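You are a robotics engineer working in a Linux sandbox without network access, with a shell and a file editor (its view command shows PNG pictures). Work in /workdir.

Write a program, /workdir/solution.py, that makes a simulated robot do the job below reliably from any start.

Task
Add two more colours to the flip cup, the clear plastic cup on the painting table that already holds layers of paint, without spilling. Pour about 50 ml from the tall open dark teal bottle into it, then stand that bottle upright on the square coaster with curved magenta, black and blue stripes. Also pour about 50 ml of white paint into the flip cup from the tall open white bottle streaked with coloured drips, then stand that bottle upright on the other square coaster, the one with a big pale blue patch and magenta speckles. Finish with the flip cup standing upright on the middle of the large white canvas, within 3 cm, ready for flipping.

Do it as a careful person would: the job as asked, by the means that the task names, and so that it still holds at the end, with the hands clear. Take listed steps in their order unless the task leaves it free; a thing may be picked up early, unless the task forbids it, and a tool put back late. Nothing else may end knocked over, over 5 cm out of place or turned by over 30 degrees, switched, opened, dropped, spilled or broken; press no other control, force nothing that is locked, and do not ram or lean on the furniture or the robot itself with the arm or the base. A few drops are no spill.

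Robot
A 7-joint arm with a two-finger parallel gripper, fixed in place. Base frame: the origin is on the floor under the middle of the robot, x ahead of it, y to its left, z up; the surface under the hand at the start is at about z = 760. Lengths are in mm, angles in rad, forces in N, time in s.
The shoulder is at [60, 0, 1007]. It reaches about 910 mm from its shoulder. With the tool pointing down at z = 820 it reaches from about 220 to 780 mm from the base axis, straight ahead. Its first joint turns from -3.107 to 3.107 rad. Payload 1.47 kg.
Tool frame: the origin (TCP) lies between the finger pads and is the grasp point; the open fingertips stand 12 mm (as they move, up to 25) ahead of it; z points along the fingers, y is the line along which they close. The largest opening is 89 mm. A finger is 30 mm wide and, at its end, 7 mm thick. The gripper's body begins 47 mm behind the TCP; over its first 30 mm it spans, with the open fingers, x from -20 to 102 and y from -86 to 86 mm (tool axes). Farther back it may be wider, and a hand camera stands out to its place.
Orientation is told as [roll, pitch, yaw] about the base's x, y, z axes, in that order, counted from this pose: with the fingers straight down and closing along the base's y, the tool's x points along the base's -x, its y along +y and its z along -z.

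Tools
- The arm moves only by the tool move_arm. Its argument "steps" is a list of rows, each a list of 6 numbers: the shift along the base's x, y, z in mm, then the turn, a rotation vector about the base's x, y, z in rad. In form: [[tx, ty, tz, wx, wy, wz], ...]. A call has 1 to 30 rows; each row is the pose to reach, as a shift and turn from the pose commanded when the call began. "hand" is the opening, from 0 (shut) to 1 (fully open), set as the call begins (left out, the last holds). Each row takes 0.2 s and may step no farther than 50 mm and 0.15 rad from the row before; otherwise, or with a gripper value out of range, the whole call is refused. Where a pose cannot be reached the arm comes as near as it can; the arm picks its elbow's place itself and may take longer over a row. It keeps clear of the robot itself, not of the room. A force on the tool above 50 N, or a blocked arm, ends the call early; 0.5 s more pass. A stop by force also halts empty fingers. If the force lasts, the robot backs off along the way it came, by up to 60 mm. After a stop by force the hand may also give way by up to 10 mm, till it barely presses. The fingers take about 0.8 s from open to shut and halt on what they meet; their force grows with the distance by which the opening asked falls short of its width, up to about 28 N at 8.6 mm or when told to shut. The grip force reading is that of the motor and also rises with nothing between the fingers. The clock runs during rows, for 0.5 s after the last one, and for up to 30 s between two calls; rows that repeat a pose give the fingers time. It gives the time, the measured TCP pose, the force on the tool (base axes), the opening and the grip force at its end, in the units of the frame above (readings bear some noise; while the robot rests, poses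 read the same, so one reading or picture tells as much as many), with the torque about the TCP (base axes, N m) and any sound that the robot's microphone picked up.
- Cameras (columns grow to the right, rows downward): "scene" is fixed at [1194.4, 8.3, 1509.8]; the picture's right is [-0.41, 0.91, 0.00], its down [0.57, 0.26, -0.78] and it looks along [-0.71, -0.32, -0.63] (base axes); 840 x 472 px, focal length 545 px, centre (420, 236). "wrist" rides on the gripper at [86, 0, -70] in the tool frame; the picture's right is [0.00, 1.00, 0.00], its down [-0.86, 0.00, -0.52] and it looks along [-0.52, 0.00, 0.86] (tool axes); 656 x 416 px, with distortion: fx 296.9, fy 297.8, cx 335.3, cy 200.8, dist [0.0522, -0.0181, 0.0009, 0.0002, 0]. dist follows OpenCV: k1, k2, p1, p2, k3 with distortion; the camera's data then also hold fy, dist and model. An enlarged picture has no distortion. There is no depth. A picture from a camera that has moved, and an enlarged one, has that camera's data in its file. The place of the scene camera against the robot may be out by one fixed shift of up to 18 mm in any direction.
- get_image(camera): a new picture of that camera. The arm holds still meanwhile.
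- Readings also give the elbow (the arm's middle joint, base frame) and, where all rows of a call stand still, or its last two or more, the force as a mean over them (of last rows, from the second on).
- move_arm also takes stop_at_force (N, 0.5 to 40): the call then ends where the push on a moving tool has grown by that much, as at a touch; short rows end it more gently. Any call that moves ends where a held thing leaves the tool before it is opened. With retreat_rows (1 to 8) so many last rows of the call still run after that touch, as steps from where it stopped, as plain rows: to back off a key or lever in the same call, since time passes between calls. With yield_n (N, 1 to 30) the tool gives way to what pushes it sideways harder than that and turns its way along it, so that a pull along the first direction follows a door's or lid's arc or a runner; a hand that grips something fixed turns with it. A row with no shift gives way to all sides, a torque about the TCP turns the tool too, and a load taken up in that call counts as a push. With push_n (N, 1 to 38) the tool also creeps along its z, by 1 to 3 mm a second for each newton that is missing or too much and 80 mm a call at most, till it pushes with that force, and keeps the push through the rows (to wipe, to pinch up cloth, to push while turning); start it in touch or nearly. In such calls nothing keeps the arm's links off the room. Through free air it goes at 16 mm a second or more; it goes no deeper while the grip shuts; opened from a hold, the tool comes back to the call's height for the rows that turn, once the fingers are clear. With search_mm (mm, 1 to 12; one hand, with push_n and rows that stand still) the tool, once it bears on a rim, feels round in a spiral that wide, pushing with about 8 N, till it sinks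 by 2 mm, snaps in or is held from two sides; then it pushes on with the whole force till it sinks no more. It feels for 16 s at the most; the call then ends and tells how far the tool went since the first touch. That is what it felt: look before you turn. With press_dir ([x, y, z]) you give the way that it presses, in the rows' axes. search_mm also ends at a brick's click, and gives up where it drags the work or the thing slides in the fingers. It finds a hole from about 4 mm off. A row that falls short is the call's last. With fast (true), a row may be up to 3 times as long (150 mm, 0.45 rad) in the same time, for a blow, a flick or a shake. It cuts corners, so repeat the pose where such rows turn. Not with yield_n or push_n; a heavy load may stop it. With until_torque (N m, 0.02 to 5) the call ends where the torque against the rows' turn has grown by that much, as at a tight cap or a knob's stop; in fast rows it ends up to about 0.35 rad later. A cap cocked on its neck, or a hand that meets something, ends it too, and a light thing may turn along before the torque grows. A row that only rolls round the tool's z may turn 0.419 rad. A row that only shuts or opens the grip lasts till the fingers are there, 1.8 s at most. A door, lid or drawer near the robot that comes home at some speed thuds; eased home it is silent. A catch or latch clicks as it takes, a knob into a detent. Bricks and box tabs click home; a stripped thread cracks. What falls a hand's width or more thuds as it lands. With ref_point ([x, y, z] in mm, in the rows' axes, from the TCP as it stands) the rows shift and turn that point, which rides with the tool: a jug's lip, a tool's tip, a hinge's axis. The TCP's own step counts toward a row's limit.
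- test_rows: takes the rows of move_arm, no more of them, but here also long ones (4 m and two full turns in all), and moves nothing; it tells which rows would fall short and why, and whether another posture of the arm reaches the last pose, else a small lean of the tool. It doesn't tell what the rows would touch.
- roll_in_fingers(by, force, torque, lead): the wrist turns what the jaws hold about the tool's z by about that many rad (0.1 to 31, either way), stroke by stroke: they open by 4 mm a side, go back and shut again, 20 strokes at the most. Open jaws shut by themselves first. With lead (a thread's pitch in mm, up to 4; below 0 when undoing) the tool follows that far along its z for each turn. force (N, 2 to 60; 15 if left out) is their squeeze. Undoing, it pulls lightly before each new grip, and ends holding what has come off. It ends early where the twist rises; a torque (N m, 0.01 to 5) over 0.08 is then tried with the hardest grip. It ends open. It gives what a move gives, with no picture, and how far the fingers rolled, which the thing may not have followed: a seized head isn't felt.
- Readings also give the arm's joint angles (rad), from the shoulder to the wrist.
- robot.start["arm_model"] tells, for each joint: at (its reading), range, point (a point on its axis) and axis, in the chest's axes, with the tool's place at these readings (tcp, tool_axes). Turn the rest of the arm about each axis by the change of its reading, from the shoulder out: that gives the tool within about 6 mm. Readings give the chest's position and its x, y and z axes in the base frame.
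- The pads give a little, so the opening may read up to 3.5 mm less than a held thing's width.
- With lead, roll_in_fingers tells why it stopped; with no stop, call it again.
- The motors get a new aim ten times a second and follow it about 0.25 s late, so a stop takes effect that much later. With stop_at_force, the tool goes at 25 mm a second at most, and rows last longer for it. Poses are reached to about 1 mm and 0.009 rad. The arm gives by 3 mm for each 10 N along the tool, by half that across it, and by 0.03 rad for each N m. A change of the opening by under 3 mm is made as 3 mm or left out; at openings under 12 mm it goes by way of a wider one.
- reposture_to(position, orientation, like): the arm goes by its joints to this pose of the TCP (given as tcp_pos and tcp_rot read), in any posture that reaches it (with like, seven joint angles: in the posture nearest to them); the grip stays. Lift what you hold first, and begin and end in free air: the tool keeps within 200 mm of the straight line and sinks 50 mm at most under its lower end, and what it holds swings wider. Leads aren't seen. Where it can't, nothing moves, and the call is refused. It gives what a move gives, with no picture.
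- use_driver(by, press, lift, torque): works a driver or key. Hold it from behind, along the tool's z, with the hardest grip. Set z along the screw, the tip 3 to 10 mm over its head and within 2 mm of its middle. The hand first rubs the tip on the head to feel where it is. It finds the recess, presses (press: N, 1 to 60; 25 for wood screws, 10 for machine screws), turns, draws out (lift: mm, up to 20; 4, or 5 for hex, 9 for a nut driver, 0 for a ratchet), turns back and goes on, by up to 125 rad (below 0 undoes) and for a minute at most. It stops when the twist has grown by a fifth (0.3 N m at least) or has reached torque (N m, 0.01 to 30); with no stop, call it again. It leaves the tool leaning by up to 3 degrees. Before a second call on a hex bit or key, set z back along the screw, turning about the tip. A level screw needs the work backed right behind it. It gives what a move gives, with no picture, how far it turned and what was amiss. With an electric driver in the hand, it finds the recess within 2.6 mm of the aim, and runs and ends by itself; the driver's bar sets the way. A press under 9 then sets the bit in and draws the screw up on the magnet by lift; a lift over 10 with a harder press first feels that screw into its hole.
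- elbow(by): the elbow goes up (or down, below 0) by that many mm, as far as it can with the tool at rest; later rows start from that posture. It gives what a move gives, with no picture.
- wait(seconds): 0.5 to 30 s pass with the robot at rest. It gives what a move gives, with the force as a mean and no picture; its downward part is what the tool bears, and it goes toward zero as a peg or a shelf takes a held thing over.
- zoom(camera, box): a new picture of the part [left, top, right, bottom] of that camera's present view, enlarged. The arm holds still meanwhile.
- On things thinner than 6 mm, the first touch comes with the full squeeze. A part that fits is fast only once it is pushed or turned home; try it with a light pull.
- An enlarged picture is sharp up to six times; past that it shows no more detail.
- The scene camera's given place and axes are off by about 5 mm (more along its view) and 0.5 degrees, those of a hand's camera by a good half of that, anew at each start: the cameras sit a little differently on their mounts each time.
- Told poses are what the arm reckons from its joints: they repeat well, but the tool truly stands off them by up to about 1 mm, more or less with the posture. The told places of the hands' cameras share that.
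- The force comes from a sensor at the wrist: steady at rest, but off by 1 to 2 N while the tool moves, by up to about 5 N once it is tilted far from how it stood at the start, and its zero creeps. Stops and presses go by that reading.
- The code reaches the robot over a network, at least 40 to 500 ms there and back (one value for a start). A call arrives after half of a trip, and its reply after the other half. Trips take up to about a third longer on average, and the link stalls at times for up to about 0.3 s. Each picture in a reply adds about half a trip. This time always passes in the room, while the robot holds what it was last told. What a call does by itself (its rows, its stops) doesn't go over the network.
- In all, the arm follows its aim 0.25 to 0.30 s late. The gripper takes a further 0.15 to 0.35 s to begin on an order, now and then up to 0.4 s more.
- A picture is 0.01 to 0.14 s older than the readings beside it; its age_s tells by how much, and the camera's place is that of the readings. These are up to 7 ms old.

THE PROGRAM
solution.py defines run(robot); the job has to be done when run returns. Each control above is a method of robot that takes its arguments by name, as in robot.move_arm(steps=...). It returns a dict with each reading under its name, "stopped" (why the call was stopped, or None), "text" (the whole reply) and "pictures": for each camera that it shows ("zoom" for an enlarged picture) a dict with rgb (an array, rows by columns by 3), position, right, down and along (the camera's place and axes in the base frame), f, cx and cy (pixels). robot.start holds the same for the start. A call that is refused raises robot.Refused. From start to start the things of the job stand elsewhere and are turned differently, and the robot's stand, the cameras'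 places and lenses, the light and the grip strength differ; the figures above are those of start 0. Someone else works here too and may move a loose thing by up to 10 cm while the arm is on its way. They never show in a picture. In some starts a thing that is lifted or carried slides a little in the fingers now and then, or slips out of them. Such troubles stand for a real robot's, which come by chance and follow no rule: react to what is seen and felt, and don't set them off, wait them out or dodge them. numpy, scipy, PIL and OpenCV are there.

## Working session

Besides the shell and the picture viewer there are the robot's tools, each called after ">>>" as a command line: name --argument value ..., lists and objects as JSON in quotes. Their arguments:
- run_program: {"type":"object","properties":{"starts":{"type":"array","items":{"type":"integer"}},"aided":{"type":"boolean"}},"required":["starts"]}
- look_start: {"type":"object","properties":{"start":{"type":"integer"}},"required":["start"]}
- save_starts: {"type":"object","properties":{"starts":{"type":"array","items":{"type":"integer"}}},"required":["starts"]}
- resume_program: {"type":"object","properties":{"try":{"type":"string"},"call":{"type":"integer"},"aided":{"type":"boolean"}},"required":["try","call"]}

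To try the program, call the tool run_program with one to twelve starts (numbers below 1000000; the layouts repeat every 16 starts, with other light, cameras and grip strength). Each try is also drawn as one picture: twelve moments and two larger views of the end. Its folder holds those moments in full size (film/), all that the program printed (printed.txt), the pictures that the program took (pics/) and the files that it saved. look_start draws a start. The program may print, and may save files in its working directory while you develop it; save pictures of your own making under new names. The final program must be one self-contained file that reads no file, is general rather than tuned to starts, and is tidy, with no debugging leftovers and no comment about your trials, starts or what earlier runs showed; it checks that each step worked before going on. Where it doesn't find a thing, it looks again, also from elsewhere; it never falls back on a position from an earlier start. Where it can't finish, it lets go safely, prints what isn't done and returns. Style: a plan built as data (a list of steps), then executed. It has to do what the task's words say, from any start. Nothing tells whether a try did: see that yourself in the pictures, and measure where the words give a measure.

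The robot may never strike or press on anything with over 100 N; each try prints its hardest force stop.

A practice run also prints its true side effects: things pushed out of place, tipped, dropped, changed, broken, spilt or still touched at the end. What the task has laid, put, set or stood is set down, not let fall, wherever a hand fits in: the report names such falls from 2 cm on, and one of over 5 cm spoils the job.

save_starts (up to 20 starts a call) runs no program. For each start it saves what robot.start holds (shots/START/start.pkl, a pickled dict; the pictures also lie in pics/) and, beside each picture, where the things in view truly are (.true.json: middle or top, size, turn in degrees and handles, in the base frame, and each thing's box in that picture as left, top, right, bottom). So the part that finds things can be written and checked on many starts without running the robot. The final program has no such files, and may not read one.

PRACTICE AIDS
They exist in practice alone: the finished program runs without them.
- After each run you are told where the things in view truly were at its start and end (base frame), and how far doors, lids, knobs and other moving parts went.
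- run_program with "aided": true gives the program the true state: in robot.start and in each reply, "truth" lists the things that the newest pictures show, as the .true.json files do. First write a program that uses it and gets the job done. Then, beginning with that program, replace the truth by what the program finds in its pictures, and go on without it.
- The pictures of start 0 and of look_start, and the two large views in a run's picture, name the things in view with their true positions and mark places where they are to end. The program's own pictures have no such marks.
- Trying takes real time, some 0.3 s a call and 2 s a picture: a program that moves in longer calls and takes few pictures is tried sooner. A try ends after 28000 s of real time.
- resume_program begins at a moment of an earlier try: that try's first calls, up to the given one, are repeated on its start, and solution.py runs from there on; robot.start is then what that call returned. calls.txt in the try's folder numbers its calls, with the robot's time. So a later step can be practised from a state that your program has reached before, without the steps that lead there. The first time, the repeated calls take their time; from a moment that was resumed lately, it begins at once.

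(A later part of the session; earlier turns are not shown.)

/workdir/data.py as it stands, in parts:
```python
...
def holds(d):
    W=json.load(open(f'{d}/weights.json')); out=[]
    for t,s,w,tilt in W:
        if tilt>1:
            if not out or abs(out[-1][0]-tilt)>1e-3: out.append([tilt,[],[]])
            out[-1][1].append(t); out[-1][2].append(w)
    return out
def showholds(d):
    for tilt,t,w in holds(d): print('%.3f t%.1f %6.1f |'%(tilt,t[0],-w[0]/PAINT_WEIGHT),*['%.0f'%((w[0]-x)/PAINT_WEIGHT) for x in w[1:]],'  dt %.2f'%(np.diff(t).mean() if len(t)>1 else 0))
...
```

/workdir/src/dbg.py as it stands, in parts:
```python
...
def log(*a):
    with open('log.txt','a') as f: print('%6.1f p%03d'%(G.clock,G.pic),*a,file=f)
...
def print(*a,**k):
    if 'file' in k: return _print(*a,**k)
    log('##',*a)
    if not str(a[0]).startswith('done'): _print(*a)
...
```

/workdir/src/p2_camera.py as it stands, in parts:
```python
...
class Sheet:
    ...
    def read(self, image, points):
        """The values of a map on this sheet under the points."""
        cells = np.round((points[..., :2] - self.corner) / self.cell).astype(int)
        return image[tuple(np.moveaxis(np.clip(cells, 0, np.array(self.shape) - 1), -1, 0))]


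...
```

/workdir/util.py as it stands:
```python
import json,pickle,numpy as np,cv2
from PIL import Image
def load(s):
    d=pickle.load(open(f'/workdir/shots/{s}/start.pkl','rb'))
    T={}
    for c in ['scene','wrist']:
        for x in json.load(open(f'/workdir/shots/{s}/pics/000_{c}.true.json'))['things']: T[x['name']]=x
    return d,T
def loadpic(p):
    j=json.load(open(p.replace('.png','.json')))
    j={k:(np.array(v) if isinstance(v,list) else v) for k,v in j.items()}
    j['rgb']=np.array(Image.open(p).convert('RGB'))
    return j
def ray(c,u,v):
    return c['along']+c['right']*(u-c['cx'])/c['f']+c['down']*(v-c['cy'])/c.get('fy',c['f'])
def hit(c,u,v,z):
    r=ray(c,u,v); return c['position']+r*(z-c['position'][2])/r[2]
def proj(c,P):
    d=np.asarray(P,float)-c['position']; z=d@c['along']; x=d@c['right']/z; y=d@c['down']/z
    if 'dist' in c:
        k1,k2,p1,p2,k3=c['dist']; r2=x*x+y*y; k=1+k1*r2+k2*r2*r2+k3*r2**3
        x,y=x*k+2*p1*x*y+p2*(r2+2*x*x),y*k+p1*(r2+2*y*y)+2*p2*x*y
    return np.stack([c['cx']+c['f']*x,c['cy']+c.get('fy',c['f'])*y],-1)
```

>>> run_program --starts '[56,57,58,59,60,61,62,63]' --aided true

```text
start 56: the program ran to its end; ended at 638 s after 316 calls; force stops 0; side effects: none; picture: runs/014_start56/film.png
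truly, at the start (base frame, mm): teal paint bottle middle [242.0, -144.0, 882.0], turned -139.0 degrees; flip cup middle [610.0, -107.0, 822.0], turned -97.0 degrees; magenta and black coaster middle [484.0, -217.0, 763.0], turned 12.0 degrees; white paint bottle middle [279.0, -281.0, 882.0], turned 90.0 degrees; pale blue and magenta coaster middle [856.0, -284.0, 763.0], turned -151.0 degrees; large canvas face top [450.0, -600.0, 839.0], turned 90.0 degrees; plastic riser middle [292.0, -368.0, 791.0], turned 90.0 degrees; magenta paint bottle cap middle [260.0, 0.0, 925.0], turned 90.0 degrees; white paint bottle cap middle [376.0, -260.0, 778.0], turned 45.0 degrees; teal paint bottle cap middle [347.0, -180.0, 770.0], turned 90.0 degrees
truly, at the end (base frame, mm): teal paint bottle middle [483.0, -213.0, 889.0], turned -86.0 degrees; flip cup middle [454.0, -597.0, 901.0], turned -129.0 degrees; magenta and black coaster middle [484.0, -217.0, 763.0], turned 12.0 degrees; white paint bottle middle [857.0, -286.0, 889.0], turned 167.0 degrees; pale blue and magenta coaster middle [856.0, -284.0, 763.0], turned -151.0 degrees; large canvas middle [450.0, -600.0, 830.0], turned 90.0 degrees; plastic riser middle [292.0, -368.0, 791.0], turned 90.0 degrees
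truly, parts that move: torch gas knob turns from 0 (shut) to 120 (open) degrees: 0 at the start, 0 to 0 on the way, 0 at the end; pouring medium pump slides from 0 (shut) to 13 (open) mm: -0 at the start, -0 to -0 on the way, -0 at the end; torch igniter slides from 0 (shut) to 6 (open) mm: -0 at the start, -0 to -0 on the way, -0 at the end; kitchen scale tare button slides from 0 (shut) to 2 (open) mm: -0 at the start, -0 to -0 on the way, -0 at the end
poured {'teal ': 46, 'white': 44} clock 632.9

start 57: the program ran to its end; ended at 639 s after 385 calls; force stops 0; side effects: none; picture: runs/014_start57/film.png
truly, at the start (base frame, mm): teal paint bottle middle [126.0, 291.0, 882.0], turned 149.0 degrees; flip cup middle [239.0, 630.0, 822.0], turned -67.0 degrees; magenta and black coaster middle [70.0, 444.0, 763.0], turned 75.0 degrees; white paint bottle middle [253.0, 303.0, 882.0], turned 54.0 degrees; pale blue and magenta coaster middle [96.0, 680.0, 763.0], turned 51.0 degrees; large canvas face top [600.0, 500.0, 839.0], turned 180.0 degrees; plastic riser middle [368.0, 342.0, 791.0], turned 180.0 degrees; large canvas middle [600.0, 500.0, 830.0], turned 180.0 degrees; white paint bottle cap middle [261.0, 425.0, 778.0], turned 135.0 degrees
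truly, at the end (base frame, mm): teal paint bottle middle [65.0, 445.0, 889.0], turned 84.0 degrees; flip cup middle [596.0, 504.0, 901.0], turned -81.0 degrees; magenta and black coaster middle [70.0, 444.0, 763.0], turned 75.0 degrees; white paint bottle middle [90.0, 685.0, 889.0], turned 34.0 degrees; pale blue and magenta coaster middle [96.0, 680.0, 763.0], turned 51.0 degrees; large canvas middle [600.0, 500.0, 830.0], turned 180.0 degrees; plastic riser middle [368.0, 342.0, 791.0], turned 180.0 degrees
truly, parts that move: torch gas knob turns from 0 (shut) to 120 (open) degrees: 0 at the start, 0 to 0 on the way, 0 at the end; torch igniter slides from 0 (shut) to 6 (open) mm: -0 at the start, -0 to -0 on the way, -0 at the end; kitchen scale tare button slides from 0 (shut) to 2 (open) mm: -0 at the start, -0 to -0 on the way, -0 at the end; turntable platter turns from 0 (shut) to 360 (open) degrees: 0 at the start, 0 to 0 on the way, 0 at the end; pouring medium pump slides from 0 (shut) to 13 (open) mm: -0 at the start, -0 to -0 on the way, -0 at the end
poured {'teal ': 46, 'white': 50} clock 636.0

start 58: the program ran to its end; ended at 530 s after 314 calls; force stops 0; side effects: none; picture: runs/014_start58/film.png
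truly, at the start (base frame, mm): teal paint bottle middle [24.0, 405.0, 882.0], turned -104.0 degrees; flip cup middle [200.0, 530.0, 822.0], turned 180.0 degrees; magenta and black coaster middle [45.0, 530.0, 763.0], turned -98.0 degrees; white paint bottle middle [232.0, 329.0, 882.0], turned 180.0 degrees; pale blue and magenta coaster middle [61.0, 851.0, 763.0], turned 7.0 degrees; large canvas face top [550.0, 500.0, 839.0], turned 180.0 degrees; magenta paint bottle cap middle [-50.0, 310.0, 925.0], turned 180.0 degrees; black paint bottle cap middle [-135.0, 305.0, 925.0], turned 180.0 degrees; magenta paint bottle middle [-50.0, 310.0, 845.0], turned 180.0 degrees; white paint bottle cap middle [211.0, 425.0, 778.0], turned 135.0 degrees; teal paint bottle cap middle [131.0, 396.0, 770.0], turned 180.0 degrees
truly, at the end (base frame, mm): teal paint bottle middle [44.0, 530.0, 889.0], turned -125.0 degrees; flip cup middle [548.0, 504.0, 901.0], turned 163.0 degrees; magenta and black coaster middle [45.0, 530.0, 763.0], turned -98.0 degrees; white paint bottle middle [62.0, 848.0, 889.0], turned 120.0 degrees; pale blue and magenta coaster middle [61.0, 851.0, 763.0], turned 7.0 degrees; large canvas middle [550.0, 500.0, 830.0], turned 180.0 degrees; plastic riser middle [318.0, 342.0, 791.0], turned 180.0 degrees
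truly, parts that move: torch gas knob turns from 0 (shut) to 120 (open) degrees: 0 at the start, 0 to 0 on the way, 0 at the end; torch igniter slides from 0 (shut) to 6 (open) mm: -0 at the start, -0 to -0 on the way, -0 at the end; kitchen scale tare button slides from 0 (shut) to 2 (open) mm: -0 at the start, -0 to -0 on the way, -0 at the end; pouring medium pump slides from 0 (shut) to 13 (open) mm: -0 at the start, -0 to -0 on the way, -0 at the end
poured {'teal ': 44, 'white': 49} clock 527.2

start 59: the program ran to its end; ended at 851 s after 397 calls; force stops 0; side effects: none; picture: runs/014_start59/film.png
truly, at the start (base frame, mm): teal paint bottle middle [159.0, 303.0, 882.0], turned -131.0 degrees; flip cup middle [188.0, 675.0, 822.0], turned 45.0 degrees; magenta and black coaster middle [97.0, 511.0, 763.0], turned -55.0 degrees; white paint bottle middle [281.0, 329.0, 882.0], turned -180.0 degrees; pale blue and magenta coaster middle [119.0, 846.0, 763.0], turned -49.0 degrees; large canvas face top [600.0, 500.0, 839.0], turned 180.0 degrees; plastic riser middle [368.0, 342.0, 791.0], turned 180.0 degrees; magenta paint bottle cap middle [0.0, 310.0, 925.0], turned 180.0 degrees; white paint bottle cap middle [261.0, 425.0, 778.0], turned 135.0 degrees
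truly, at the end (base frame, mm): teal paint bottle middle [98.0, 510.0, 889.0], turned -76.0 degrees; flip cup middle [597.0, 500.0, 901.0], turned 10.0 degrees; magenta and black coaster middle [97.0, 511.0, 763.0], turned -55.0 degrees; white paint bottle middle [118.0, 846.0, 889.0], turned 170.0 degrees; pale blue and magenta coaster middle [119.0, 846.0, 763.0], turned -49.0 degrees; large canvas middle [600.0, 500.0, 830.0], turned 180.0 degrees; plastic riser middle [367.0, 342.0, 791.0], turned -180.0 degrees
truly, parts that move: torch gas knob turns from 0 (shut) to 120 (open) degrees: 0 at the start, 0 to 0 on the way, 0 at the end; torch igniter slides from 0 (shut) to 6 (open) mm: -0 at the start, -0 to -0 on the way, -0 at the end; pouring medium pump slides from 0 (shut) to 13 (open) mm: -0 at the start, -0 to -0 on the way, -0 at the end; kitchen scale tare button slides from 0 (shut) to 2 (open) mm: -0 at the start, -0 to -0 on the way, -0 at the end; turntable platter turns from 0 (shut) to 360 (open) degrees: 0 at the start, 0 to 0 on the way, 0 at the end
poured {'teal ': 47, 'white': 45} clock 846.4

start 60: the program ran to its end; ended at 605 s after 376 calls; force stops 0; side effects: none; picture: runs/014_start60/film.png
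truly, at the start (base frame, mm): teal paint bottle middle [173.0, 297.0, 882.0], turned -159.0 degrees; flip cup middle [199.0, 528.0, 822.0], turned 89.0 degrees; magenta and black coaster middle [54.0, 440.0, 763.0], turned -87.0 degrees; white paint bottle middle [281.0, 329.0, 882.0], turned -180.0 degrees; pale blue and magenta coaster middle [130.0, 699.0, 763.0], turned 120.0 degrees; large canvas face top [600.0, 500.0, 839.0], turned 180.0 degrees; plastic riser middle [368.0, 342.0, 791.0], turned 180.0 degrees
truly, at the end (base frame, mm): teal paint bottle middle [55.0, 440.0, 889.0], turned -126.0 degrees; flip cup middle [600.0, 505.0, 901.0], turned 49.0 degrees; magenta and black coaster middle [54.0, 440.0, 763.0], turned -87.0 degrees; white paint bottle middle [132.0, 699.0, 889.0], turned -176.0 degrees; pale blue and magenta coaster middle [130.0, 699.0, 763.0], turned 120.0 degrees; large canvas middle [600.0, 500.0, 830.0], turned 180.0 degrees; plastic riser middle [368.0, 342.0, 791.0], turned -180.0 degrees
truly, parts that move: torch gas knob turns from 0 (shut) to 120 (open) degrees: 0 at the start, 0 to 0 on the way, 0 at the end; torch igniter slides from 0 (shut) to 6 (open) mm: -0 at the start, -0 to -0 on the way, -0 at the end; pouring medium pump slides from 0 (shut) to 13 (open) mm: -0 at the start, -0 to -0 on the way, -0 at the end; kitchen scale tare button slides from 0 (shut) to 2 (open) mm: -0 at the start, -0 to -0 on the way, -0 at the end; turntable platter turns from 0 (shut) to 360 (open) degrees: 0 at the start, 0 to 0 on the way, 0 at the end
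poured {'teal ': 52, 'white': 47} clock 602.0

start 61: the program ran to its end; ended at 650 s after 367 calls; force stops 0; side effects: none; picture: runs/014_start61/film.png
truly, at the start (base frame, mm): teal paint bottle middle [134.0, 296.0, 882.0], turned -23.0 degrees; flip cup middle [256.0, 638.0, 822.0], turned -60.0 degrees; magenta and black coaster middle [117.0, 557.0, 763.0], turned 15.0 degrees; white paint bottle middle [282.0, 329.0, 882.0], turned 180.0 degrees; pale blue and magenta coaster middle [94.0, 726.0, 763.0], turned -138.0 degrees; large canvas face top [600.0, 500.0, 839.0], turned 180.0 degrees; black paint bottle cap middle [-85.0, 305.0, 925.0], turned 180.0 degrees; magenta paint bottle cap middle [0.0, 310.0, 925.0], turned 180.0 degrees; torch gas knob middle [-200.0, 291.0, 909.0], turned to 0.0 degrees (shut 0.0, open 120.0); torch igniter middle [-200.0, 265.0, 883.0], slid to -0.0 (shut 0.0, open 6.0); black paint bottle middle [-85.0, 305.0, 845.0], turned 180.0 degrees; magenta paint bottle middle [0.0, 310.0, 845.0], turned 180.0 degrees; butane torch middle [-200.0, 317.0, 831.0], turned 180.0 degrees; mixing cup middle [-265.0, 455.0, 808.0], turned 180.0 degrees; kitchen scale middle [-105.0, 490.0, 769.0], turned 180.0 degrees; kitchen scale tare button middle [-160.0, 576.0, 779.0], slid to -0.0 (shut 0.0, open 2.0)
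truly, at the end (base frame, mm): teal paint bottle middle [113.0, 558.0, 889.0], turned -111.0 degrees; flip cup middle [595.0, 504.0, 901.0], turned -86.0 degrees; magenta and black coaster middle [117.0, 557.0, 763.0], turned 15.0 degrees; white paint bottle middle [91.0, 726.0, 889.0], turned -159.0 degrees; pale blue and magenta coaster middle [94.0, 726.0, 763.0], turned -138.0 degrees; large canvas face top [600.0, 500.0, 839.0], turned 180.0 degrees; large canvas middle [600.0, 500.0, 830.0], turned 180.0 degrees; plastic riser middle [368.0, 342.0, 791.0], turned 180.0 degrees
truly, parts that move: torch gas knob turns from 0 (shut) to 120 (open) degrees: 0 at the start, 0 to 0 on the way, 0 at the end; torch igniter slides from 0 (shut) to 6 (open) mm: -0 at the start, -0 to -0 on the way, -0 at the end; kitchen scale tare button slides from 0 (shut) to 2 (open) mm: -0 at the start, -0 to -0 on the way, -0 at the end; turntable platter turns from 0 (shut) to 360 (open) degrees: 0 at the start, 0 to 0 on the way, 0 at the end
poured {'teal ': 66, 'white': 51} clock 646.1

start 62: the program ran to its end; ended at 574 s after 304 calls; force stops 0; side effects: none; picture: runs/014_start62/film.png
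truly, at the start (base frame, mm): teal paint bottle middle [114.0, 290.0, 882.0], turned -171.0 degrees; flip cup middle [278.0, 646.0, 822.0], turned -120.0 degrees; magenta and black coaster middle [109.0, 597.0, 763.0], turned 31.0 degrees; white paint bottle middle [282.0, 329.0, 882.0], turned 180.0 degrees; pale blue and magenta coaster middle [155.0, 811.0, 763.0], turned 151.0 degrees; large canvas face top [600.0, 500.0, 839.0], turned 180.0 degrees; magenta paint bottle cap middle [0.0, 310.0, 925.0], turned 180.0 degrees; black paint bottle cap middle [-85.0, 305.0, 925.0], turned 180.0 degrees; magenta paint bottle middle [0.0, 310.0, 845.0], turned 180.0 degrees; torch gas knob middle [-200.0, 291.0, 909.0], turned to 0.0 degrees (shut 0.0, open 120.0); black paint bottle middle [-85.0, 305.0, 845.0], turned 180.0 degrees; torch igniter middle [-200.0, 265.0, 883.0], slid to -0.0 (shut 0.0, open 6.0); butane torch middle [-200.0, 317.0, 831.0], turned 180.0 degrees; kitchen scale middle [-105.0, 490.0, 769.0], turned 180.0 degrees; teal paint bottle cap middle [181.0, 396.0, 770.0], turned 180.0 degrees; pouring medium pump middle [-400.0, 361.0, 1004.0], slid to -0.0 (shut 0.0, open 13.0)
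truly, at the end (base frame, mm): teal paint bottle middle [109.0, 596.0, 889.0], turned 106.0 degrees; flip cup middle [598.0, 500.0, 901.0], turned -126.0 degrees; magenta and black coaster middle [109.0, 597.0, 763.0], turned 31.0 degrees; white paint bottle middle [157.0, 808.0, 889.0], turned 152.0 degrees; pale blue and magenta coaster middle [155.0, 811.0, 763.0], turned 151.0 degrees; large canvas middle [600.0, 500.0, 830.0], turned 180.0 degrees; plastic riser middle [368.0, 342.0, 791.0], turned 180.0 degrees
truly, parts that move: torch gas knob turns from 0 (shut) to 120 (open) degrees: 0 at the start, 0 to 0 on the way, 0 at the end; torch igniter slides from 0 (shut) to 6 (open) mm: -0 at the start, -0 to -0 on the way, -0 at the end; pouring medium pump slides from 0 (shut) to 13 (open) mm: -0 at the start, -0 to -0 on the way, -0 at the end; turntable platter turns from 0 (shut) to 360 (open) degrees: 0 at the start, 0 to 0 on the way, 0 at the end; kitchen scale tare button slides from 0 (shut) to 2 (open) mm: -0 at the start, -0 to -0 on the way, -0 at the end
poured {'teal ': 52, 'white': 66} clock 570.8

start 63: the program ran to its end; ended at 636 s after 395 calls; force stops 0; side effects: none; picture: runs/014_start63/film.png
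truly, at the start (base frame, mm): teal paint bottle middle [109.0, 297.0, 882.0], turned -2.0 degrees; flip cup middle [238.0, 542.0, 822.0], turned 13.0 degrees; magenta and black coaster middle [108.0, 492.0, 763.0], turned -97.0 degrees; white paint bottle middle [281.0, 329.0, 882.0], turned -180.0 degrees; pale blue and magenta coaster middle [260.0, 760.0, 763.0], turned -122.0 degrees; large canvas face top [600.0, 500.0, 839.0], turned 180.0 degrees; magenta paint bottle cap middle [0.0, 310.0, 925.0], turned 180.0 degrees; black paint bottle cap middle [-85.0, 305.0, 925.0], turned 180.0 degrees; magenta paint bottle middle [0.0, 310.0, 845.0], turned -180.0 degrees; white paint bottle cap middle [261.0, 425.0, 778.0], turned 135.0 degrees; teal paint bottle cap middle [180.0, 396.0, 770.0], turned 180.0 degrees; black paint bottle middle [-85.0, 305.0, 845.0], turned -180.0 degrees
truly, at the end (base frame, mm): teal paint bottle middle [111.0, 492.0, 889.0], turned -60.0 degrees; flip cup middle [595.0, 503.0, 901.0], turned -10.0 degrees; magenta and black coaster middle [108.0, 492.0, 763.0], turned -97.0 degrees; white paint bottle middle [261.0, 761.0, 889.0], turned 119.0 degrees; pale blue and magenta coaster middle [260.0, 760.0, 763.0], turned -122.0 degrees; large canvas face top [600.0, 500.0, 839.0], turned 180.0 degrees; large canvas middle [600.0, 500.0, 830.0], turned 180.0 degrees; plastic riser middle [368.0, 342.0, 791.0], turned 180.0 degrees
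truly, parts that move: torch gas knob turns from 0 (shut) to 120 (open) degrees: 0 at the start, 0 to 0 on the way, 0 at the end; torch igniter slides from 0 (shut) to 6 (open) mm: -0 at the start, -0 to -0 on the way, -0 at the end
failed: pick flip cup: the flip cup is not seen standing where it should
poured {'teal ': 58, 'white': 47} clock 633.1
```

```bash
cd /workdir; for s in 56 57 58 59 60 61 62 63; do echo == $s; grep -h "LEVEL\|DOSE\|MOVED\|failed\|REFUSED\|SOUND\|not conf\|travel off" runs/014_start$s/log.txt | cut -c1-130 | sed 's/ cup \[.*//;s/  */ /g'; done
```

```text
== 56
 19.5 p004 travel off [-2.03 -0.63 0.35 1.89 0.64 1.68 -1.16] [-1.92 -0.61 0.29 1.9 0.59 1.64 -1.12]
 53.6 p014 travel off [-0.05 0.09 -0.32 1.55 0.45 0.89 -0.67] [-0.2 0.09 -0.16 1.55 0.43 0.89 -0.66]
 60.8 p016 travel off [-0.22 0.1 -0.32 1.54 -0.39 0.89 0.67] [-0.12 0.11 -0.43 1.54 -0.38 0.89 0.67]
 171.3 p038 LEVEL teal 214.0 score 0.74
 224.6 p040 DOSE teal wanted 50.0 felt 42.3 tilt 1.559 rate 9.0 weight 5.19
 232.3 p042 LEVEL teal 256.7 score 0.76
 245.6 p044 DOSE teal wanted 7.3 felt 7.3 tilt 1.563 rate 9.0 weight 5.19
 253.2 p046 LEVEL teal 259.9 score 0.75
 370.7 p071 LEVEL white 259.5 score 0.66
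 427.1 p073 DOSE white wanted 50.0 felt 39.1 tilt 1.671 rate 6.4 weight 4.05
 435.0 p075 LEVEL white 301.3 score 0.52
 448.5 p077 DOSE white wanted 8.2 felt 8.2 tilt 1.675 rate 6.4 weight 4.05
 456.3 p079 LEVEL white 303.7 score 0.58
== 57
 45.7 p016 travel off [ 0.45 0.11 0.82 1.56 -0.52 0.91 0.71] [ 0.56 0.1 0.69 1.56 -0.5 0.9 0.7 ]
 49.8 p018 travel off [ 0.07 0.11 0.59 1.56 0.35 0.88 -0.64] [ 0.18 0.1 0.47 1.56 0.37 0.88 -0.66]
 55.0 p020 travel off [ 0.06 0.07 0.38 1.59 -0.41 0.86 0.61] [ 0.16 0.07 0.28 1.59 -0.4 0.85 0.6 ]
 228.9 p059 LEVEL teal 212.8 score 0.66
 258.1 p061 DOSE teal wanted 50.0 felt 41.9 tilt 1.518 rate 8.6 weight 4.64
 264.9 p063 LEVEL teal 216.2 score 0.63
 302.2 p065 DOSE teal wanted 46.6 felt 48.3 tilt 1.573 rate 3.2 weight 4.64
 309.2 p067 LEVEL teal 255.4 score 0.62
 321.8 p069 DOSE teal wanted 7.4 felt 7.4 tilt 1.577 rate 3.2 weight 4.64
 328.7 p071 LEVEL teal 259.0 score 0.63
 422.7 p096 LEVEL white 255.8 score 0.69
 464.6 p098 DOSE white wanted 50.0 felt 34.7 tilt 1.611 rate 2.9 weight 4.59
 471.7 p100 LEVEL white 290.2 score 0.64
 491.1 p102 DOSE white wanted 15.6 felt 15.6 tilt 1.635 rate 2.8 weight 4.59
 498.2 p104 LEVEL white 306.1 score 0.72
 526.8 p112 TRUTH MOVED white paint bottle [94.0, 681.0, 891.0] [90.0, 685.0, 889.0] 0
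 544.1 p118 travel off [ 1.07 -0.08 0.03 1.87 1.09 0.7 -1.33] [ 0.93 -0.08 0.15 1.87 1.11 0.7 -1.34]
== 58
 94.6 p027 travel off [ 0.75 -0.02 0.23 1.62 0.7 2.47 -2.34] [ 0.56 -0.03 0.41 1.62 0.7 2.48 -2.35]
 134.7 p038 LEVEL teal 212.8 score 0.59
 175.6 p040 DOSE teal wanted 50.0 felt 32.6 tilt 1.526 rate 3.4 weight 5.22
 182.6 p042 LEVEL teal 236.1 score 0.56
 198.4 p044 DOSE teal wanted 26.6 felt 26.6 tilt 1.539 rate 4.6 weight 5.22
 205.5 p046 LEVEL teal 257.2 score 0.56
 297.6 p071 LEVEL white 258.1 score 0.61
 345.9 p073 DOSE white wanted 50.0 felt 42.4 tilt 1.668 rate 9.2 weight 4.39
 353.2 p075 LEVEL white 298.9 score 0.51
 364.1 p077 DOSE white wanted 9.2 felt 9.2 tilt 1.672 rate 9.2 weight 4.39
 371.4 p079 LEVEL white 307.1 score 0.48
== 59
 55.1 p016 travel off [ 0.71 0.05 0.62 1.61 -0.45 0.87 0.66] [ 0.83 0.05 0.5 1.61 -0.43 0.88 0.65]
 68.0 p020 travel off [ 0.65 0.08 -0.11 1.56 -0.39 0.87 0.62] [ 0.54 0.08 0.01 1.56 -0.41 0.87 0.63]
 118.9 p027 travel off [ 1.09 0.12 0.67 1.63 -1.19 1.05 1.48] [ 1.19 0.11 0.56 1.64 -1.17 1.03 1.47]
 250.0 p054 TRUTH MOVED teal paint bottle [163.0, 302.0, 884.0] [167.0, 301.0, 882.0] 0
 400.4 p077 LEVEL teal 210.6 score 0.66
 452.4 p079 DOSE teal wanted 50.0 felt 32.5 tilt 1.549 rate 1.7 weight 4.67
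 459.9 p081 LEVEL teal 237.5 score 0.69
 482.3 p083 DOSE teal wanted 23.2 felt 23.2 tilt 1.560 rate 2.2 weight 4.67
 489.8 p085 LEVEL teal 257.6 score 0.69
 607.6 p110 LEVEL white 260.4 score 0.67
 662.8 p112 DOSE white wanted 50.0 felt 52.9 tilt 1.650 rate 12.1 weight 4.80
 670.6 p114 LEVEL white 305.2 score 0.50
 803.8 p143 TRUTH MOVED flip
== 60
 51.2 p020 travel off [ 0.78 0.08 -0.11 1.57 -0.39 0.87 0.62] [ 0.64 0.08 0.03 1.57 -0.4 0.87 0.63]
 151.1 p038 LEVEL teal 215.3 score 0.65
 200.1 p040 DOSE teal wanted 50.0 felt 32.5 tilt 1.564 rate 2.4 weight 4.11
 207.1 p042 LEVEL teal 248.2 score 0.66
 227.8 p044 DOSE teal wanted 17.2 felt 17.2 tilt 1.589 rate 2.1 weight 4.11
 234.9 p046 LEVEL teal 267.7 score 0.61
 331.6 p071 LEVEL white 268.2 score 0.62
 410.9 p073 DOSE white wanted 50.0 felt 34.0 tilt 1.624 rate 2.0 weight 6.95
 418.2 p075 LEVEL white 302.7 score 0.59
 431.8 p077 DOSE white wanted 15.5 felt 15.5 tilt 1.632 rate 3.6 weight 6.95
 439.1 p079 LEVEL white 301.3 score 0.62
 453.8 p081 DOSE white wanted 16.9 felt 16.9 tilt 1.640 rate 3.4 weight 6.95
 461.0 p083 LEVEL white 315.4 score 0.56
== 61
 217.5 p052 TRUTH MOVED teal paint bottle [134.0, 296.0, 882.0] [137.0, 295.0, 883.0] 0
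 244.7 p059 LEVEL teal 211.5 score 0.67
 308.3 p061 DOSE teal wanted 50.0 felt 72.5 tilt 1.644 rate 16.0 weight 4.11
 315.6 p063 LEVEL teal 277.5 score 0.73
 391.5 p081 TRUTH MOVED white paint bottle [282.0, 329.0, 882.0] [279.0, 327.0, 883.0] 1
 414.0 p088 LEVEL white 281.2 score 0.66
 460.7 p090 DOSE white wanted 50.0 felt 42.4 tilt 1.650 rate 9.2 weight 4.80
 468.1 p092 LEVEL white 320.9 score 0.61
 480.9 p094 DOSE white wanted 10.4 felt 10.4 tilt 1.656 rate 9.2 weight 4.80
 488.3 p096 LEVEL white 332.3 score 0.56
== 62
 163.9 p038 LEVEL teal 209.8 score 0.72
 219.2 p040 DOSE teal wanted 50.0 felt 37.0 tilt 1.566 rate 2.6 weight 4.65
 226.6 p042 LEVEL teal 262.2 score 0.72
 332.6 p067 LEVEL white 259.5 score 0.71
 393.2 p069 DOSE white wanted 50.0 felt 55.3 tilt 1.663 rate 12.5 weight 4.49
 400.8 p071 LEVEL white 325.8 score 0.58
== 63
 30.5 p010 travel off [ 2.22 -0.71 -0.3 1.99 -0.45 1.46 0.58] [ 2.12 -0.69 -0.25 2. -0.4 1.43 0.54]
 147.1 p038 LEVEL teal 215.3 score 0.56
 199.7 p040 DOSE teal wanted 50.0 felt 32.5 tilt 1.580 rate 2.0 weight 4.25
 206.8 p042 LEVEL teal 256.3 score 0.59
 222.8 p044 DOSE teal wanted 9.0 felt 9.4 tilt 1.585 rate 1.5 weight 4.25
 229.8 p046 LEVEL teal 273.8 score 0.49
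 319.5 p071 LEVEL white 271.9 score 0.65
 369.9 p073 DOSE white wanted 50.0 felt 40.0 tilt 1.671 rate 7.0 weight 3.56
 377.1 p075 LEVEL white 292.2 score 0.65
 392.9 p077 DOSE white wanted 29.7 felt 29.7 tilt 1.686 rate 4.9 weight 3.56
 400.5 p079 LEVEL white 318.9 score 0.56
 454.6 p094 ## failed: pick flip cup: the flip cup is not seen standing where it should
 488.4 p104 travel off [ 2.45 -0.77 -0.37 1.98 -0.61 1.59 0.82] [ 2.33 -0.74 -0.32 1.99 -0.55 1.54 0.77]
```

```bash
cd /workdir && python - <<'E'
exec(open('data.py').read())
for s in (61,62,63):
    print('==',s); showholds(f'runs/014_start{s}')
E
```

```text
== 61
1.484 t254.6 -336.9 | 0 -1   dt 1.15
1.500 t259.0 -358.6 | -2 -2   dt 1.15
1.516 t263.4 -345.9 | 2 2   dt 1.15
1.532 t267.8 -347.7 | 2 4 5 7 8 6   dt 1.18
1.548 t276.9 -338.7 | 0 0   dt 1.20
1.564 t281.4 -336.0 | 2 2   dt 1.15
1.580 t285.8 -322.5 | -5 -4   dt 1.15
1.596 t290.2 -349.5 | 2 -1   dt 1.15
1.612 t294.6 -342.3 | 1 2   dt 1.20
1.628 t299.1 -334.2 | -1 2   dt 1.15
1.644 t303.5 -317.1 | 24   dt 1.20
1.524 t308.3 -266.7 |   dt 0.00
1.538 t423.9 -372.1 | 2 2   dt 1.20
1.554 t428.4 -357.7 | -1 -5   dt 1.15
1.570 t432.8 -374.8 | 0 -4   dt 1.15
1.586 t437.2 -371.2 | 2 1   dt 1.20
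1.602 t441.7 -352.3 | 0 3   dt 1.15
1.618 t446.1 -342.3 | -2 -1   dt 1.15
1.634 t450.5 -379.3 | -1 -3   dt 1.20
1.650 t454.9 -365.8 | 14   dt 1.20
1.530 t460.7 -306.3 |   dt 0.00
1.536 t480.9 -317.1 |   dt 0.00
== 62
1.470 t173.8 -451.4 | -2 0   dt 1.25
1.486 t178.7 -441.4 | -2 -4   dt 1.25
1.502 t183.5 -452.3 | 3 1   dt 1.25
1.518 t188.3 -444.1 | -3 -4   dt 1.25
1.534 t193.1 -438.7 | 3 6 8 8 12 15 12   dt 1.27
1.550 t204.3 -433.3 | 1 5 7 5 10 11   dt 1.27
1.566 t214.2 -411.7 | 4   dt 1.20
1.446 t219.2 -392.8 |   dt 0.00
1.551 t342.7 -411.7 | 2 2   dt 1.25
1.567 t347.5 -412.6 | -1 -2   dt 1.30
1.583 t352.4 -426.1 | -1 4 5 9 11 13 14 14   dt 1.26
1.599 t364.8 -409.0 | -1 -4   dt 1.25
1.615 t369.6 -421.6 | 0 -4   dt 1.25
1.631 t374.4 -423.4 | 3 6 5 8 7   dt 1.28
1.647 t383.1 -410.8 | -3 -5   dt 1.25
1.663 t388.0 -397.3 | 21   dt 1.30
1.543 t393.2 -370.3 |   dt 0.00
== 63
1.484 t156.8 -370.3 | 1 -1   dt 1.15
1.500 t161.0 -381.1 | 1 -2 0   dt 1.10
1.516 t166.3 -381.1 | -2 -1 -5   dt 1.10
1.532 t171.6 -374.8 | -2 3   dt 1.10
1.548 t175.7 -375.7 | 1 -1   dt 1.10
1.564 t179.9 -377.5 | 3 6 10 14 14 14 17 19 20 23 23 22   dt 1.11
1.580 t195.2 -347.7 | 3   dt 1.10
1.460 t199.7 -329.7 |   dt 0.00
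1.585 t216.0 -327.0 | -1 2 5   dt 1.10
1.465 t222.8 -314.4 |   dt 0.00
1.559 t328.5 -303.6 | 0 3 4   dt 1.10
1.575 t333.8 -307.2 | -1 -2 1   dt 1.10
1.591 t339.1 -296.4 | -1 -1 2   dt 1.10
1.607 t344.3 -291.0 | 2 0 -3   dt 1.10
1.623 t349.7 -295.5 | 1 5 3   dt 1.10
1.639 t355.1 -296.4 | -1 -1 3   dt 1.10
1.655 t360.4 -297.3 | 2 -1   dt 1.15
1.671 t364.7 -296.4 | 11   dt 1.20
1.551 t369.9 -286.5 |   dt 0.00
1.686 t386.6 -264.0 | 5 11   dt 1.15
1.566 t392.9 -243.2 |   dt 0.00
```

```bash
cd /workdir && ls runs/007_start0 runs/008_start1 runs/009_start1; cat src/exp3.py | head -90; cat t19.py | head -50
```

```text
runs/007_start0:
calls.txt
film
film.png
pics
printed.txt
solution.py

runs/008_start1:
calls.txt
film
film.png
pics
printed.txt
solution.py

runs/009_start1:
cal.pkl
calls.txt
film
film.png
log.json
pics
printed.txt
solution.py
import json
NAMES={TEAL:'teal paint bottle',WHITE:'white paint bottle',CUP:'flip cup',STRIPED:'magenta and black coaster',SPECKLED:'pale blue and magenta coaster',CANVAS:'large canvas face'}
VIEWS=[(600,-50,0),(600,-25,0),(600,0,0),(600,25,0),(600,50,0),(400,65,0),(400,22,0),(400,-22,0),(400,-65,0),(200,-50,90),(200,0,90),(200,50,90)]
def run(robot):
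    np.set_printoptions(precision=2,suppress=True,linewidth=200)
    T={t['name']:t for t in robot.start['truth']}; L=truth_layout(T); arm=Arm(robot.start); pl=Planner(arm); D=Driver(robot); log=[]; held=[None]
    def note(tag,r,**k):
        nonlocal L
        now={t['name']:t for t in r.get('truth',[])}
        for n,t in now.items():
            key='centre' if 'centre' in t else 'top'
            if n in T and n!=NAMES.get(held[0]) and np.linalg.norm(np.subtract(t[key],T[n][key]))>3:
                print('MOVED',tag,D.reading['clock'],n,T[n][key],t[key],t.get('tilt'),'tcp',D.reading['tcp_pos'])
                for a,b in NAMES.items():
                    if b==n: L=L.moved(a,[*t[key][:2],L.places[a][2]])
            T[n]=t
        log.append(dict(tag=tag,clock=D.reading['clock'],tcp=D.reading['tcp_pos'],rot=D.reading['tcp_rot'],w=D.width,truth={a:now[b] for a,b in NAMES.items() if b in now},**k)); json.dump(log,open('log.json','w'))
    def pic(tag,cam='wrist',**k): note(tag,robot.get_image(camera=cam),**k)
    def go(poses,g,**k):
        s=D.glide(*g.tool(poses),**k)
        if s: print('STOP',D.reading['clock'],s[:150],D.reading['tcp_pos'],D.width)
        return s
    c=robot.start['pictures']['scene']; p=c['position']+c['along']*(TABLE-c['position'][2])/c['along'][2]; b0=bearing(p-arm.shoulder)
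    pos,ax=D.tool(); D.glide(np.array([[*pos[:2],max(pos[2],1200)]]),ax[None])
    for r,b,y in VIEWS:
        b=b0+np.radians(b); ax=turn((b+np.radians(y))*UP)@pitched(1.03); pos=arm.shoulder*(1,1,0)+r*heading(b)+1300*UP-ax@(86,0,-70)
        q,ok=arm.follow(np.array([[b,-0.3,0,1.3,0,1.0,-np.radians(y)]]),pos[None],ax[None],30)
        try: D.reposture(pos,ax,q[0])
        except robot.Refused as e: print('refused',e); continue
        if np.abs(D.q-q[0]).max()>0.2 or D.reading['stopped']: print(r,b,q,ok,D.q,D.reading['stopped'])
        pic('survey')
    note('cupzoom',zoom_at(robot,L.places[CUP]+60*UP,70))
    def here(pose): return Options(D.q[None],pose[None],np.zeros(1))
    def first(o): o=o.best(1); return {k:v[0] for k,v in o.chosen.items()},o.cost
    for name,stand in [(TEAL,STRIPED),(WHITE,SPECKLED),(CUP,CANVAS)]:
        g=Grip.usual(name)
        for attempt in range(3):
            o=pl.pick(name,L).best(40)
            if name!=CUP: o=pl.pour(o,g,L).best(40)
            c,cost=first(pl.stand(o,L.places[stand],g,L))
            D.reposture(*g.tool(c['pick'][0]),c['posture']); pic('above',name=name); pic('above','scene'); go(c['pick'][1:2],g); pic('before',name=name)
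            if np.linalg.norm(L.places[name]-c['pick'][2,:3])<3:
                go(g.backed_off(c['pick'][2:3],50),g); pic('near',name=name)
                if np.linalg.norm(L.places[name]-c['pick'][2,:3])<3: break
            go(c['pick'][1:2],g); go(c['pick'][0:1],g)
        pose=c['pick'][2]; go(pose[None],g,step=8); w0=D.weigh(2); pic('around',name=name); held[0]=name
        if name==CUP:
            final=[73,70,67][int(T['large canvas face']['top'][0]+T['large canvas face']['top'][1])//10%3]
            for w in range(79,final-1,-3): D.hand(w/89,5); print('cup',w,D.width,D.reading['grasp_force'])
        else: D.hand(0)
        pic('gripped',name=name); pose=raised(pose,20); go(pose[None],g,step=8); weight=D.weigh(2)-w0; pic('lifted',name=name); print(name,'weight %.2f'%weight,D.width,cost)
        if name!=CUP:
            for attempt in range(3):
                c,cost=first(pl.stand(pl.pour(here(pose),g,L).best(40),L.places[stand],g,L)); cup=L.places[CUP]; style=c['pour']
                P=lambda t: pouring_poses(VESSELS[name],cup,style,np.atleast_1d(t))
                if go(legs(list(c['to cup']),(2,10,10,2)),g): pic('stop','scene'); return
                pic('atcup','scene'); go(P(np.linspace(0,.6,12)),g); pic('look',name=name,style=list(style)); 
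                if np.linalg.norm(cup-L.places[CUP])<3: break
                go(P(np.linspace(.6,0,12)),g); pose=P(0)[0]
            def cupzoom(tag):
                pos,ax=D.tool(); d=(cup+85*UP-pos-ax@(86,0,-70))@ax@np.array([[0,1,0],[-0.857,0,-0.515],[-0.515,0,0.857]]).T
                u,v=np.clip(335+297*d[0]/d[2],130,526),np.clip(200+297*d[1]/d[2],100,316); note(tag,robot.zoom(camera='wrist',box=[u-130,v-100,u+130,v+100]))
            cupzoom('lookzoom'); t=1.40
            if go(P(np.linspace(.6,t,20)),g): pic('stop','scene'); return
            ws=[D.weigh(1)]; total=0; out=''
            while t<1.8:
                t+=0.02 if t<1.49 else 0.01; D.send(*g.tool(P(t))); a=D.weigh(.5); pic('tilt',t=t,name=name); b=D.weigh(1); ws.append((a+b)/2); out+=f' {t:.2f}:{ws[0]-a:.2f},{ws[0]-b:.2f}'
                ref=np.median(ws[-9:-3]) if len(ws)>5 else np.median(ws)
                if len(ws)>3 and ref-ws[-1]>0.2 and ref-ws[-2]>0.08: break
            for i in range(25):
                w=D.weigh(1); out+=f' {ref-w:.2f}'
                if ref-w>0.55: break
            pic('end',name=name); t-=0.12; D.send(*g.tool(P(t))); out+=f' back {ref-D.weigh(2):.2f}'; print(style,out)
            go(P(np.linspace(t,.6,20)),g); pic('look',name=name); cupzoom('lookzoom'); go(P(np.linspace(.6,0,12)),g); pose=P(0)[0]
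        for attempt in range(3):
            spot=L.places[stand]; c,cost=first(pl.stand(here(pose),spot,g,L)); path=legs(list(c['to stand']),(2,10,10,2))
            if go(path[:17],g): pic('stop','scene'); return
            pic('way',name=name)
            if go(path[17:],g): pic('stop','scene'); return
            pic('over',name=name); pic('over','scene'); pose=path[-1]
            if np.linalg.norm(spot-L.places[stand])<3: break
        D.glide(*g.tool(raised(c['leave'][:1],-10)),step=3,stop_at_force=2); print('down',D.tool()[0][2]-g.tool(c['leave'][0])[0][2],'lifts',c['to stand'][:,2]-760); D.hand(1)
        go(c['leave'][1:2],g); pic('after',name=name); go(c['leave'][2:],g); pic('left',name=name); L=L.moved(name,L.places[stand]); note('cupzoom',zoom_at(robot,L.places[CUP]+60*UP,70)); held[0]=None
# dose simulator
exec(open('data.py').read())
exec(open('src/p3_drive.py').read()); exec(open('src/p4_job.py').read())
rng=np.random.default_rng(1)
class D:
    def __init__(s,S,k,onset,trip,E=0): s.E=E; s.fl=False; s.S,s.k,s.on,s.trip=S,k,onset,trip; s.clock=0; s.out=0; s.t=onset-0.2; s.off=0
    def run(s,T):
        n=max(1,int(T/0.05)); m=0
        for _ in range(n):
            ex=max(0,s.S*(s.t-s.on)-s.out); s.fl=ex>(0 if s.fl else s.E); s.out+=s.fl*s.k*ex**1.5*T/n; m+=s.out/n
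        s.clock+=T; return m
    def net(s): s.run(0.15+s.trip/2*(1+rng.exponential(0.3)))
    def weigh(s,T): s.net(); m=s.run(T); s.net(); return -(m+s.off+rng.normal(0,1.05))*PAINT_WEIGHT
    def nudge(s,ts):
        s.net(); s.run(0.3)
        for t in ts: s.t=t+rng.normal(0,0.002); s.run(0.2)
        s.run(0.5); s.net(); s.off=rng.normal(0,12)
class PP(Pouring):
    def __init__(s,d): s.driver=d
    def tilt(s): return s.driver.t
    def nudge(s,t): s.driver.nudge(t)

for N in (0.012,0.015,0.02):
  PP.NUDGE=N
  for S,k,E in ((2500,0.004,0),(1500,0.013,0),(1200,0.04,0),(700,0.03,0),(1200,0.018,80),(1200,0.03,30)):
    one,fin,n,T=[],[],[],[]
    for i in range(200):
        d=D(S,k,1.5,rng.uniform(0.04,0.5),E); p=PP(d); p.angle=1.5-rng.uniform(0.02,0.09); p.rate=0; c=0; got=0
        while got<43 and c<5:
            d.t=p.angle-0.12; f=p.dose(50-got,not c); got=d.out+rng.normal(0,1.5); c+=1; p.angle+=(50-got)/2000
            if c==1: one.append(d.out)
        fin.append(d.out); n.append(c); T.append(d.clock)
    print(N,S,k,E,'first %.1f+-%.1f final %.1f+-%.1f min %.0f max %.0f doses %.2f T %.0f'%(np.mean(one),np.std(one),np.mean(fin),np.std(fin),min(fin),max(fin),np.mean(n),np.mean(T)))
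```

```bash
cd /workdir && python - <<'E'
exec(open('data.py').read())
import re
for d in sorted(glob.glob('runs/01[234]_*')):
    if not os.path.exists(d+'/weights.json'): continue
    L=[l for l in open(d+'/log.txt') if 'LEVEL' in l or 'DOSE' in l or 'closed' in l or ' hold ' in l or ("plan ['pour'" in l)]
    out=[];lev=None;w=None;h=None;st=None
    for i,l in enumerate(L):
        if 'closed' in l: w=l.split()[3]
        if ' hold ' in l: h=l.split('hold')[1].strip()
        if 'plan' in l: st=l[l.rindex('['):].split()[:3]
        if 'LEVEL' in l: lev=float(l.split()[4])
        if 'DOSE' in l and 'wanted 50.0' in l:
            nxt=[x for x in L[i:] if 'LEVEL' in x]; nh=[x for x in L[i:] if ' hold ' in x]
            p=l.split(); print(d[-2:],p[3],'felt',p[7],'tilt',p[9],'rate %4s'%p[11],'wt',p[13],'got %.0f'%(float(nxt[0].split()[4])-lev) if nxt else '','w',w,h,'->',nh[0].split('hold')[1].strip() if nh else '',st[1:])
E
```

```text
48 teal felt 32.5 tilt 1.524 rate  3.9 wt 5.27 got 32 w 79.2 [-0.  0.] w 79.2 -> [-0.  0.] w 79.2 ['-2.13', '1.53']
48 white felt 58.0 tilt 1.684 rate 14.5 wt 3.99 got 42 w 78.8 [-0.  0.] w 78.8 -> [-0.  0.] w 78.8 ['0.88', '-1.5']
49 teal felt 34.9 tilt 1.594 rate  2.1 wt 3.97 got 44 w 76.8 [-15.     0.05] w 76.8 -> [-14.4    0.05] w 76.8 ['-3.82', '-1.49']
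49 white felt 32.8 tilt 1.634 rate  2.1 wt 4.44 got 29 w 77.5 [-12.6    0.04] w 76.8 -> [-15.     0.03] w 76.8 ['2.3', '-1.48']
50 teal felt 32.5 tilt 1.577 rate  2.6 wt 4.37 got 37 w 79.2 [-0.   -0.02] w 78.9 -> [-0.6  -0.02] w 78.9 ['0.65', '1.5']
51 teal felt 35.4 tilt 1.598 rate  4.8 wt 5.40 got 35 w 78.8 [-1.8   0.02] w 78.0 -> [-1.8   0.02] w 78.0 ['-3.84', '-1.47']
51 white felt 51.0 tilt 1.646 rate 10.8 wt 6.44 got nan w 76.8 [-0.  0.] w 76.8 -> [-0.  0.] w 76.8 ['2.23', '-1.51']
52 teal felt 32.6 tilt 1.560 rate  2.3 wt 4.40 got 21 w 78.1 [-0.  0.] w 78.1 -> [-0.    0.01] w 77.5 ['2.62', '-1.54']
52 white felt 79.0 tilt 1.705 rate 13.0 wt 3.89 got 57 w 77.5 [0.6  0.01] w 77.1 -> [-1.2  0. ] w 77.1 ['2.61', '-1.51']
53 teal felt 37.6 tilt 1.583 rate  3.8 wt 4.23 got 37 w 79.2 [-0.  0.] w 79.2 -> [-0.  0.] w 79.2 ['1.84', '1.4']
53 white felt 32.5 tilt 1.627 rate  3.7 wt 6.87 got nan w 78.1 [-1.2  0. ] w 78.1 -> [-1.2   0.01] w 78.1 ['2.72', '-1.52']
54 teal felt 40.0 tilt 1.550 rate  5.8 wt 4.26 got 7 w 79.5 [-0.  0.] w 79.5 -> [-0.  0.] w 79.5 ['-3.52', '-1.5']
54 white felt 71.8 tilt 1.697 rate 11.9 wt 3.68 got 41 w 79.2 [-0.  0.] w 79.2 -> [-0.  0.] w 79.2 ['2.78', '-1.46']
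55 teal felt 32.5 tilt 1.542 rate  3.1 wt 5.22 got 27 w 78.9 [-1.2  -0.01] w 78.0 -> [-1.2   0.05] w 77.5 ['-3.81', '-1.51']
55 white felt 47.0 tilt 1.676 rate 11.8 wt 4.19 got 36 w 78.4 [-0.6   0.02] w 77.5 -> [-0.    0.02] w 77.5 ['2.31', '-1.5']
56 teal felt 42.3 tilt 1.559 rate  9.0 wt 5.19 got 43 w 79.4 [-0.  0.] w 79.4 -> [-0.    0.01] w 79.4 ['-1.56', '1.48']
56 white felt 39.1 tilt 1.671 rate  6.4 wt 4.05 got 42 w 79.0 [-1.8  -0.01] w 78.3 -> [-1.2  -0.01] w 78.3 ['-1.64', '1.51']
57 teal felt 41.9 tilt 1.518 rate  8.6 wt 4.64 got 3 w 79.5 [-0.  0.] w 79.5 -> [-0.  0.] w 79.5 ['-4.09', '-1.53']
57 white felt 34.7 tilt 1.611 rate  2.9 wt 4.59 got 34 w 76.7 [-0.6  0. ] w 76.7 -> [-3.6   0.02] w 76.7 ['2.07', '-1.48']
58 teal felt 32.6 tilt 1.526 rate  3.4 wt 5.22 got 23 w 77.0 [-0.  0.] w 77.0 -> [-0.  0.] w 77.0 ['-3.57', '-1.53']
58 white felt 42.4 tilt 1.668 rate  9.2 wt 4.39 got 41 w 78.8 [-0.  0.] w 78.8 -> [-0.  0.] w 78.8 ['-3.43', '-1.48']
59 teal felt 32.5 tilt 1.549 rate  1.7 wt 4.67 got 27 w 79.2 [-0.  0.] w 79.2 -> [-0.   -0.01] w 79.2 ['0.43', '1.55']
59 white felt 52.9 tilt 1.650 rate 12.1 wt 4.80 got 45 w 77.6 [-0.6  -0.01] w 77.6 -> [-0.   -0.01] w 77.6 ['2.45', '-1.53']
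60 teal felt 32.5 tilt 1.564 rate  2.4 wt 4.11 got 33 w 79.4 [-0.  0.] w 79.4 -> [-0.  0.] w 79.4 ['-0.07', '1.54']
60 white felt 34.0 tilt 1.624 rate  2.0 wt 6.95 got 34 w 79.7 [-0.  0.] w 79.7 -> [-0.  0.] w 79.7 ['2.91', '-1.48']
61 teal felt 72.5 tilt 1.644 rate 16.0 wt 4.11 got 66 w 77.7 [-0.6  -0.01] w 77.7 -> [-0.  0.] w 77.7 ['-3.81', '-1.47']
61 white felt 42.4 tilt 1.650 rate  9.2 wt 4.80 got 40 w 77.7 [-0.6  -0.01] w 77.1 -> [-0.  0.] w 77.1 ['2.62', '-1.5']
62 teal felt 37.0 tilt 1.566 rate  2.6 wt 4.65 got 52 w 79.2 [-0.    0.01] w 79.2 -> [-0.    0.03] w 79.2 ['-3.98', '-1.47']
62 white felt 55.3 tilt 1.663 rate 12.5 wt 4.49 got 66 w 79.2 [-0.6   0.03] w 79.2 -> [-0.    0.04] w 79.2 ['2.42', '-1.44']
63 teal felt 32.5 tilt 1.580 rate  2.0 wt 4.25 got 41 w 79.2 [-0.  0.] w 79.2 -> [-0.  0.] w 79.2 ['-3.55', '-1.59']
63 white felt 40.0 tilt 1.671 rate  7.0 wt 3.56 got 20 w 78.5 [-0.  0.] w 78.5 -> [-0.  0.] w 78.5 ['2.86', '-1.51']
```

```bash
cd /workdir && for d in runs/009_start1 runs/010_*; do echo "== $d"; grep -h "weight\| back " $d/printed.txt | grep -v "flip cup" | sed -E 's/^\[[^]]*\]//; s/ 1\.4[0-9]:[^ ]*//g' | cut -c1-520; done
```

```text
== runs/009_start1
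teal bottle weight 4.75 77.6 [15.93]
  1.50:-0.16,-0.17 1.51:-0.09,-0.07 1.52:-0.16,-0.17 1.53:-0.28,-0.23 1.54:-0.17,-0.16 1.55:0.01,0.08 1.56:0.31,0.38 0.62 back 0.71
white bottle weight 3.93 79.2 [12.82]
  1.50:0.02,0.01 1.51:0.01,0.01 1.52:-0.16,-0.15 1.53:0.03,0.00 1.54:0.06,0.10 1.55:0.14,0.12 1.56:-0.01,0.01 1.57:-0.03,-0.08 1.58:-0.12,-0.13 1.59:-0.04,-0.06 1.60:-0.02,-0.01 1.61:-0.08,-0.08 1.62:-0.10,-0.12 1.63:-0.07,-0.07 1.64:-0.21,-0.21 1.65:-0.21,-0.21 1.66:-0.26,-0.31 1.67:-0.24,-0.22 1.68:-0.05,0.23 1.69:0.33,0.47 0.71 back 0.89
== runs/010_start0
== runs/010_start10
== runs/010_start12
== runs/010_start13
== runs/010_start2
== runs/010_start3
== runs/010_start4
== runs/010_start5
== runs/010_start6
== runs/010_start7
== runs/010_start8
== runs/010_start9
```

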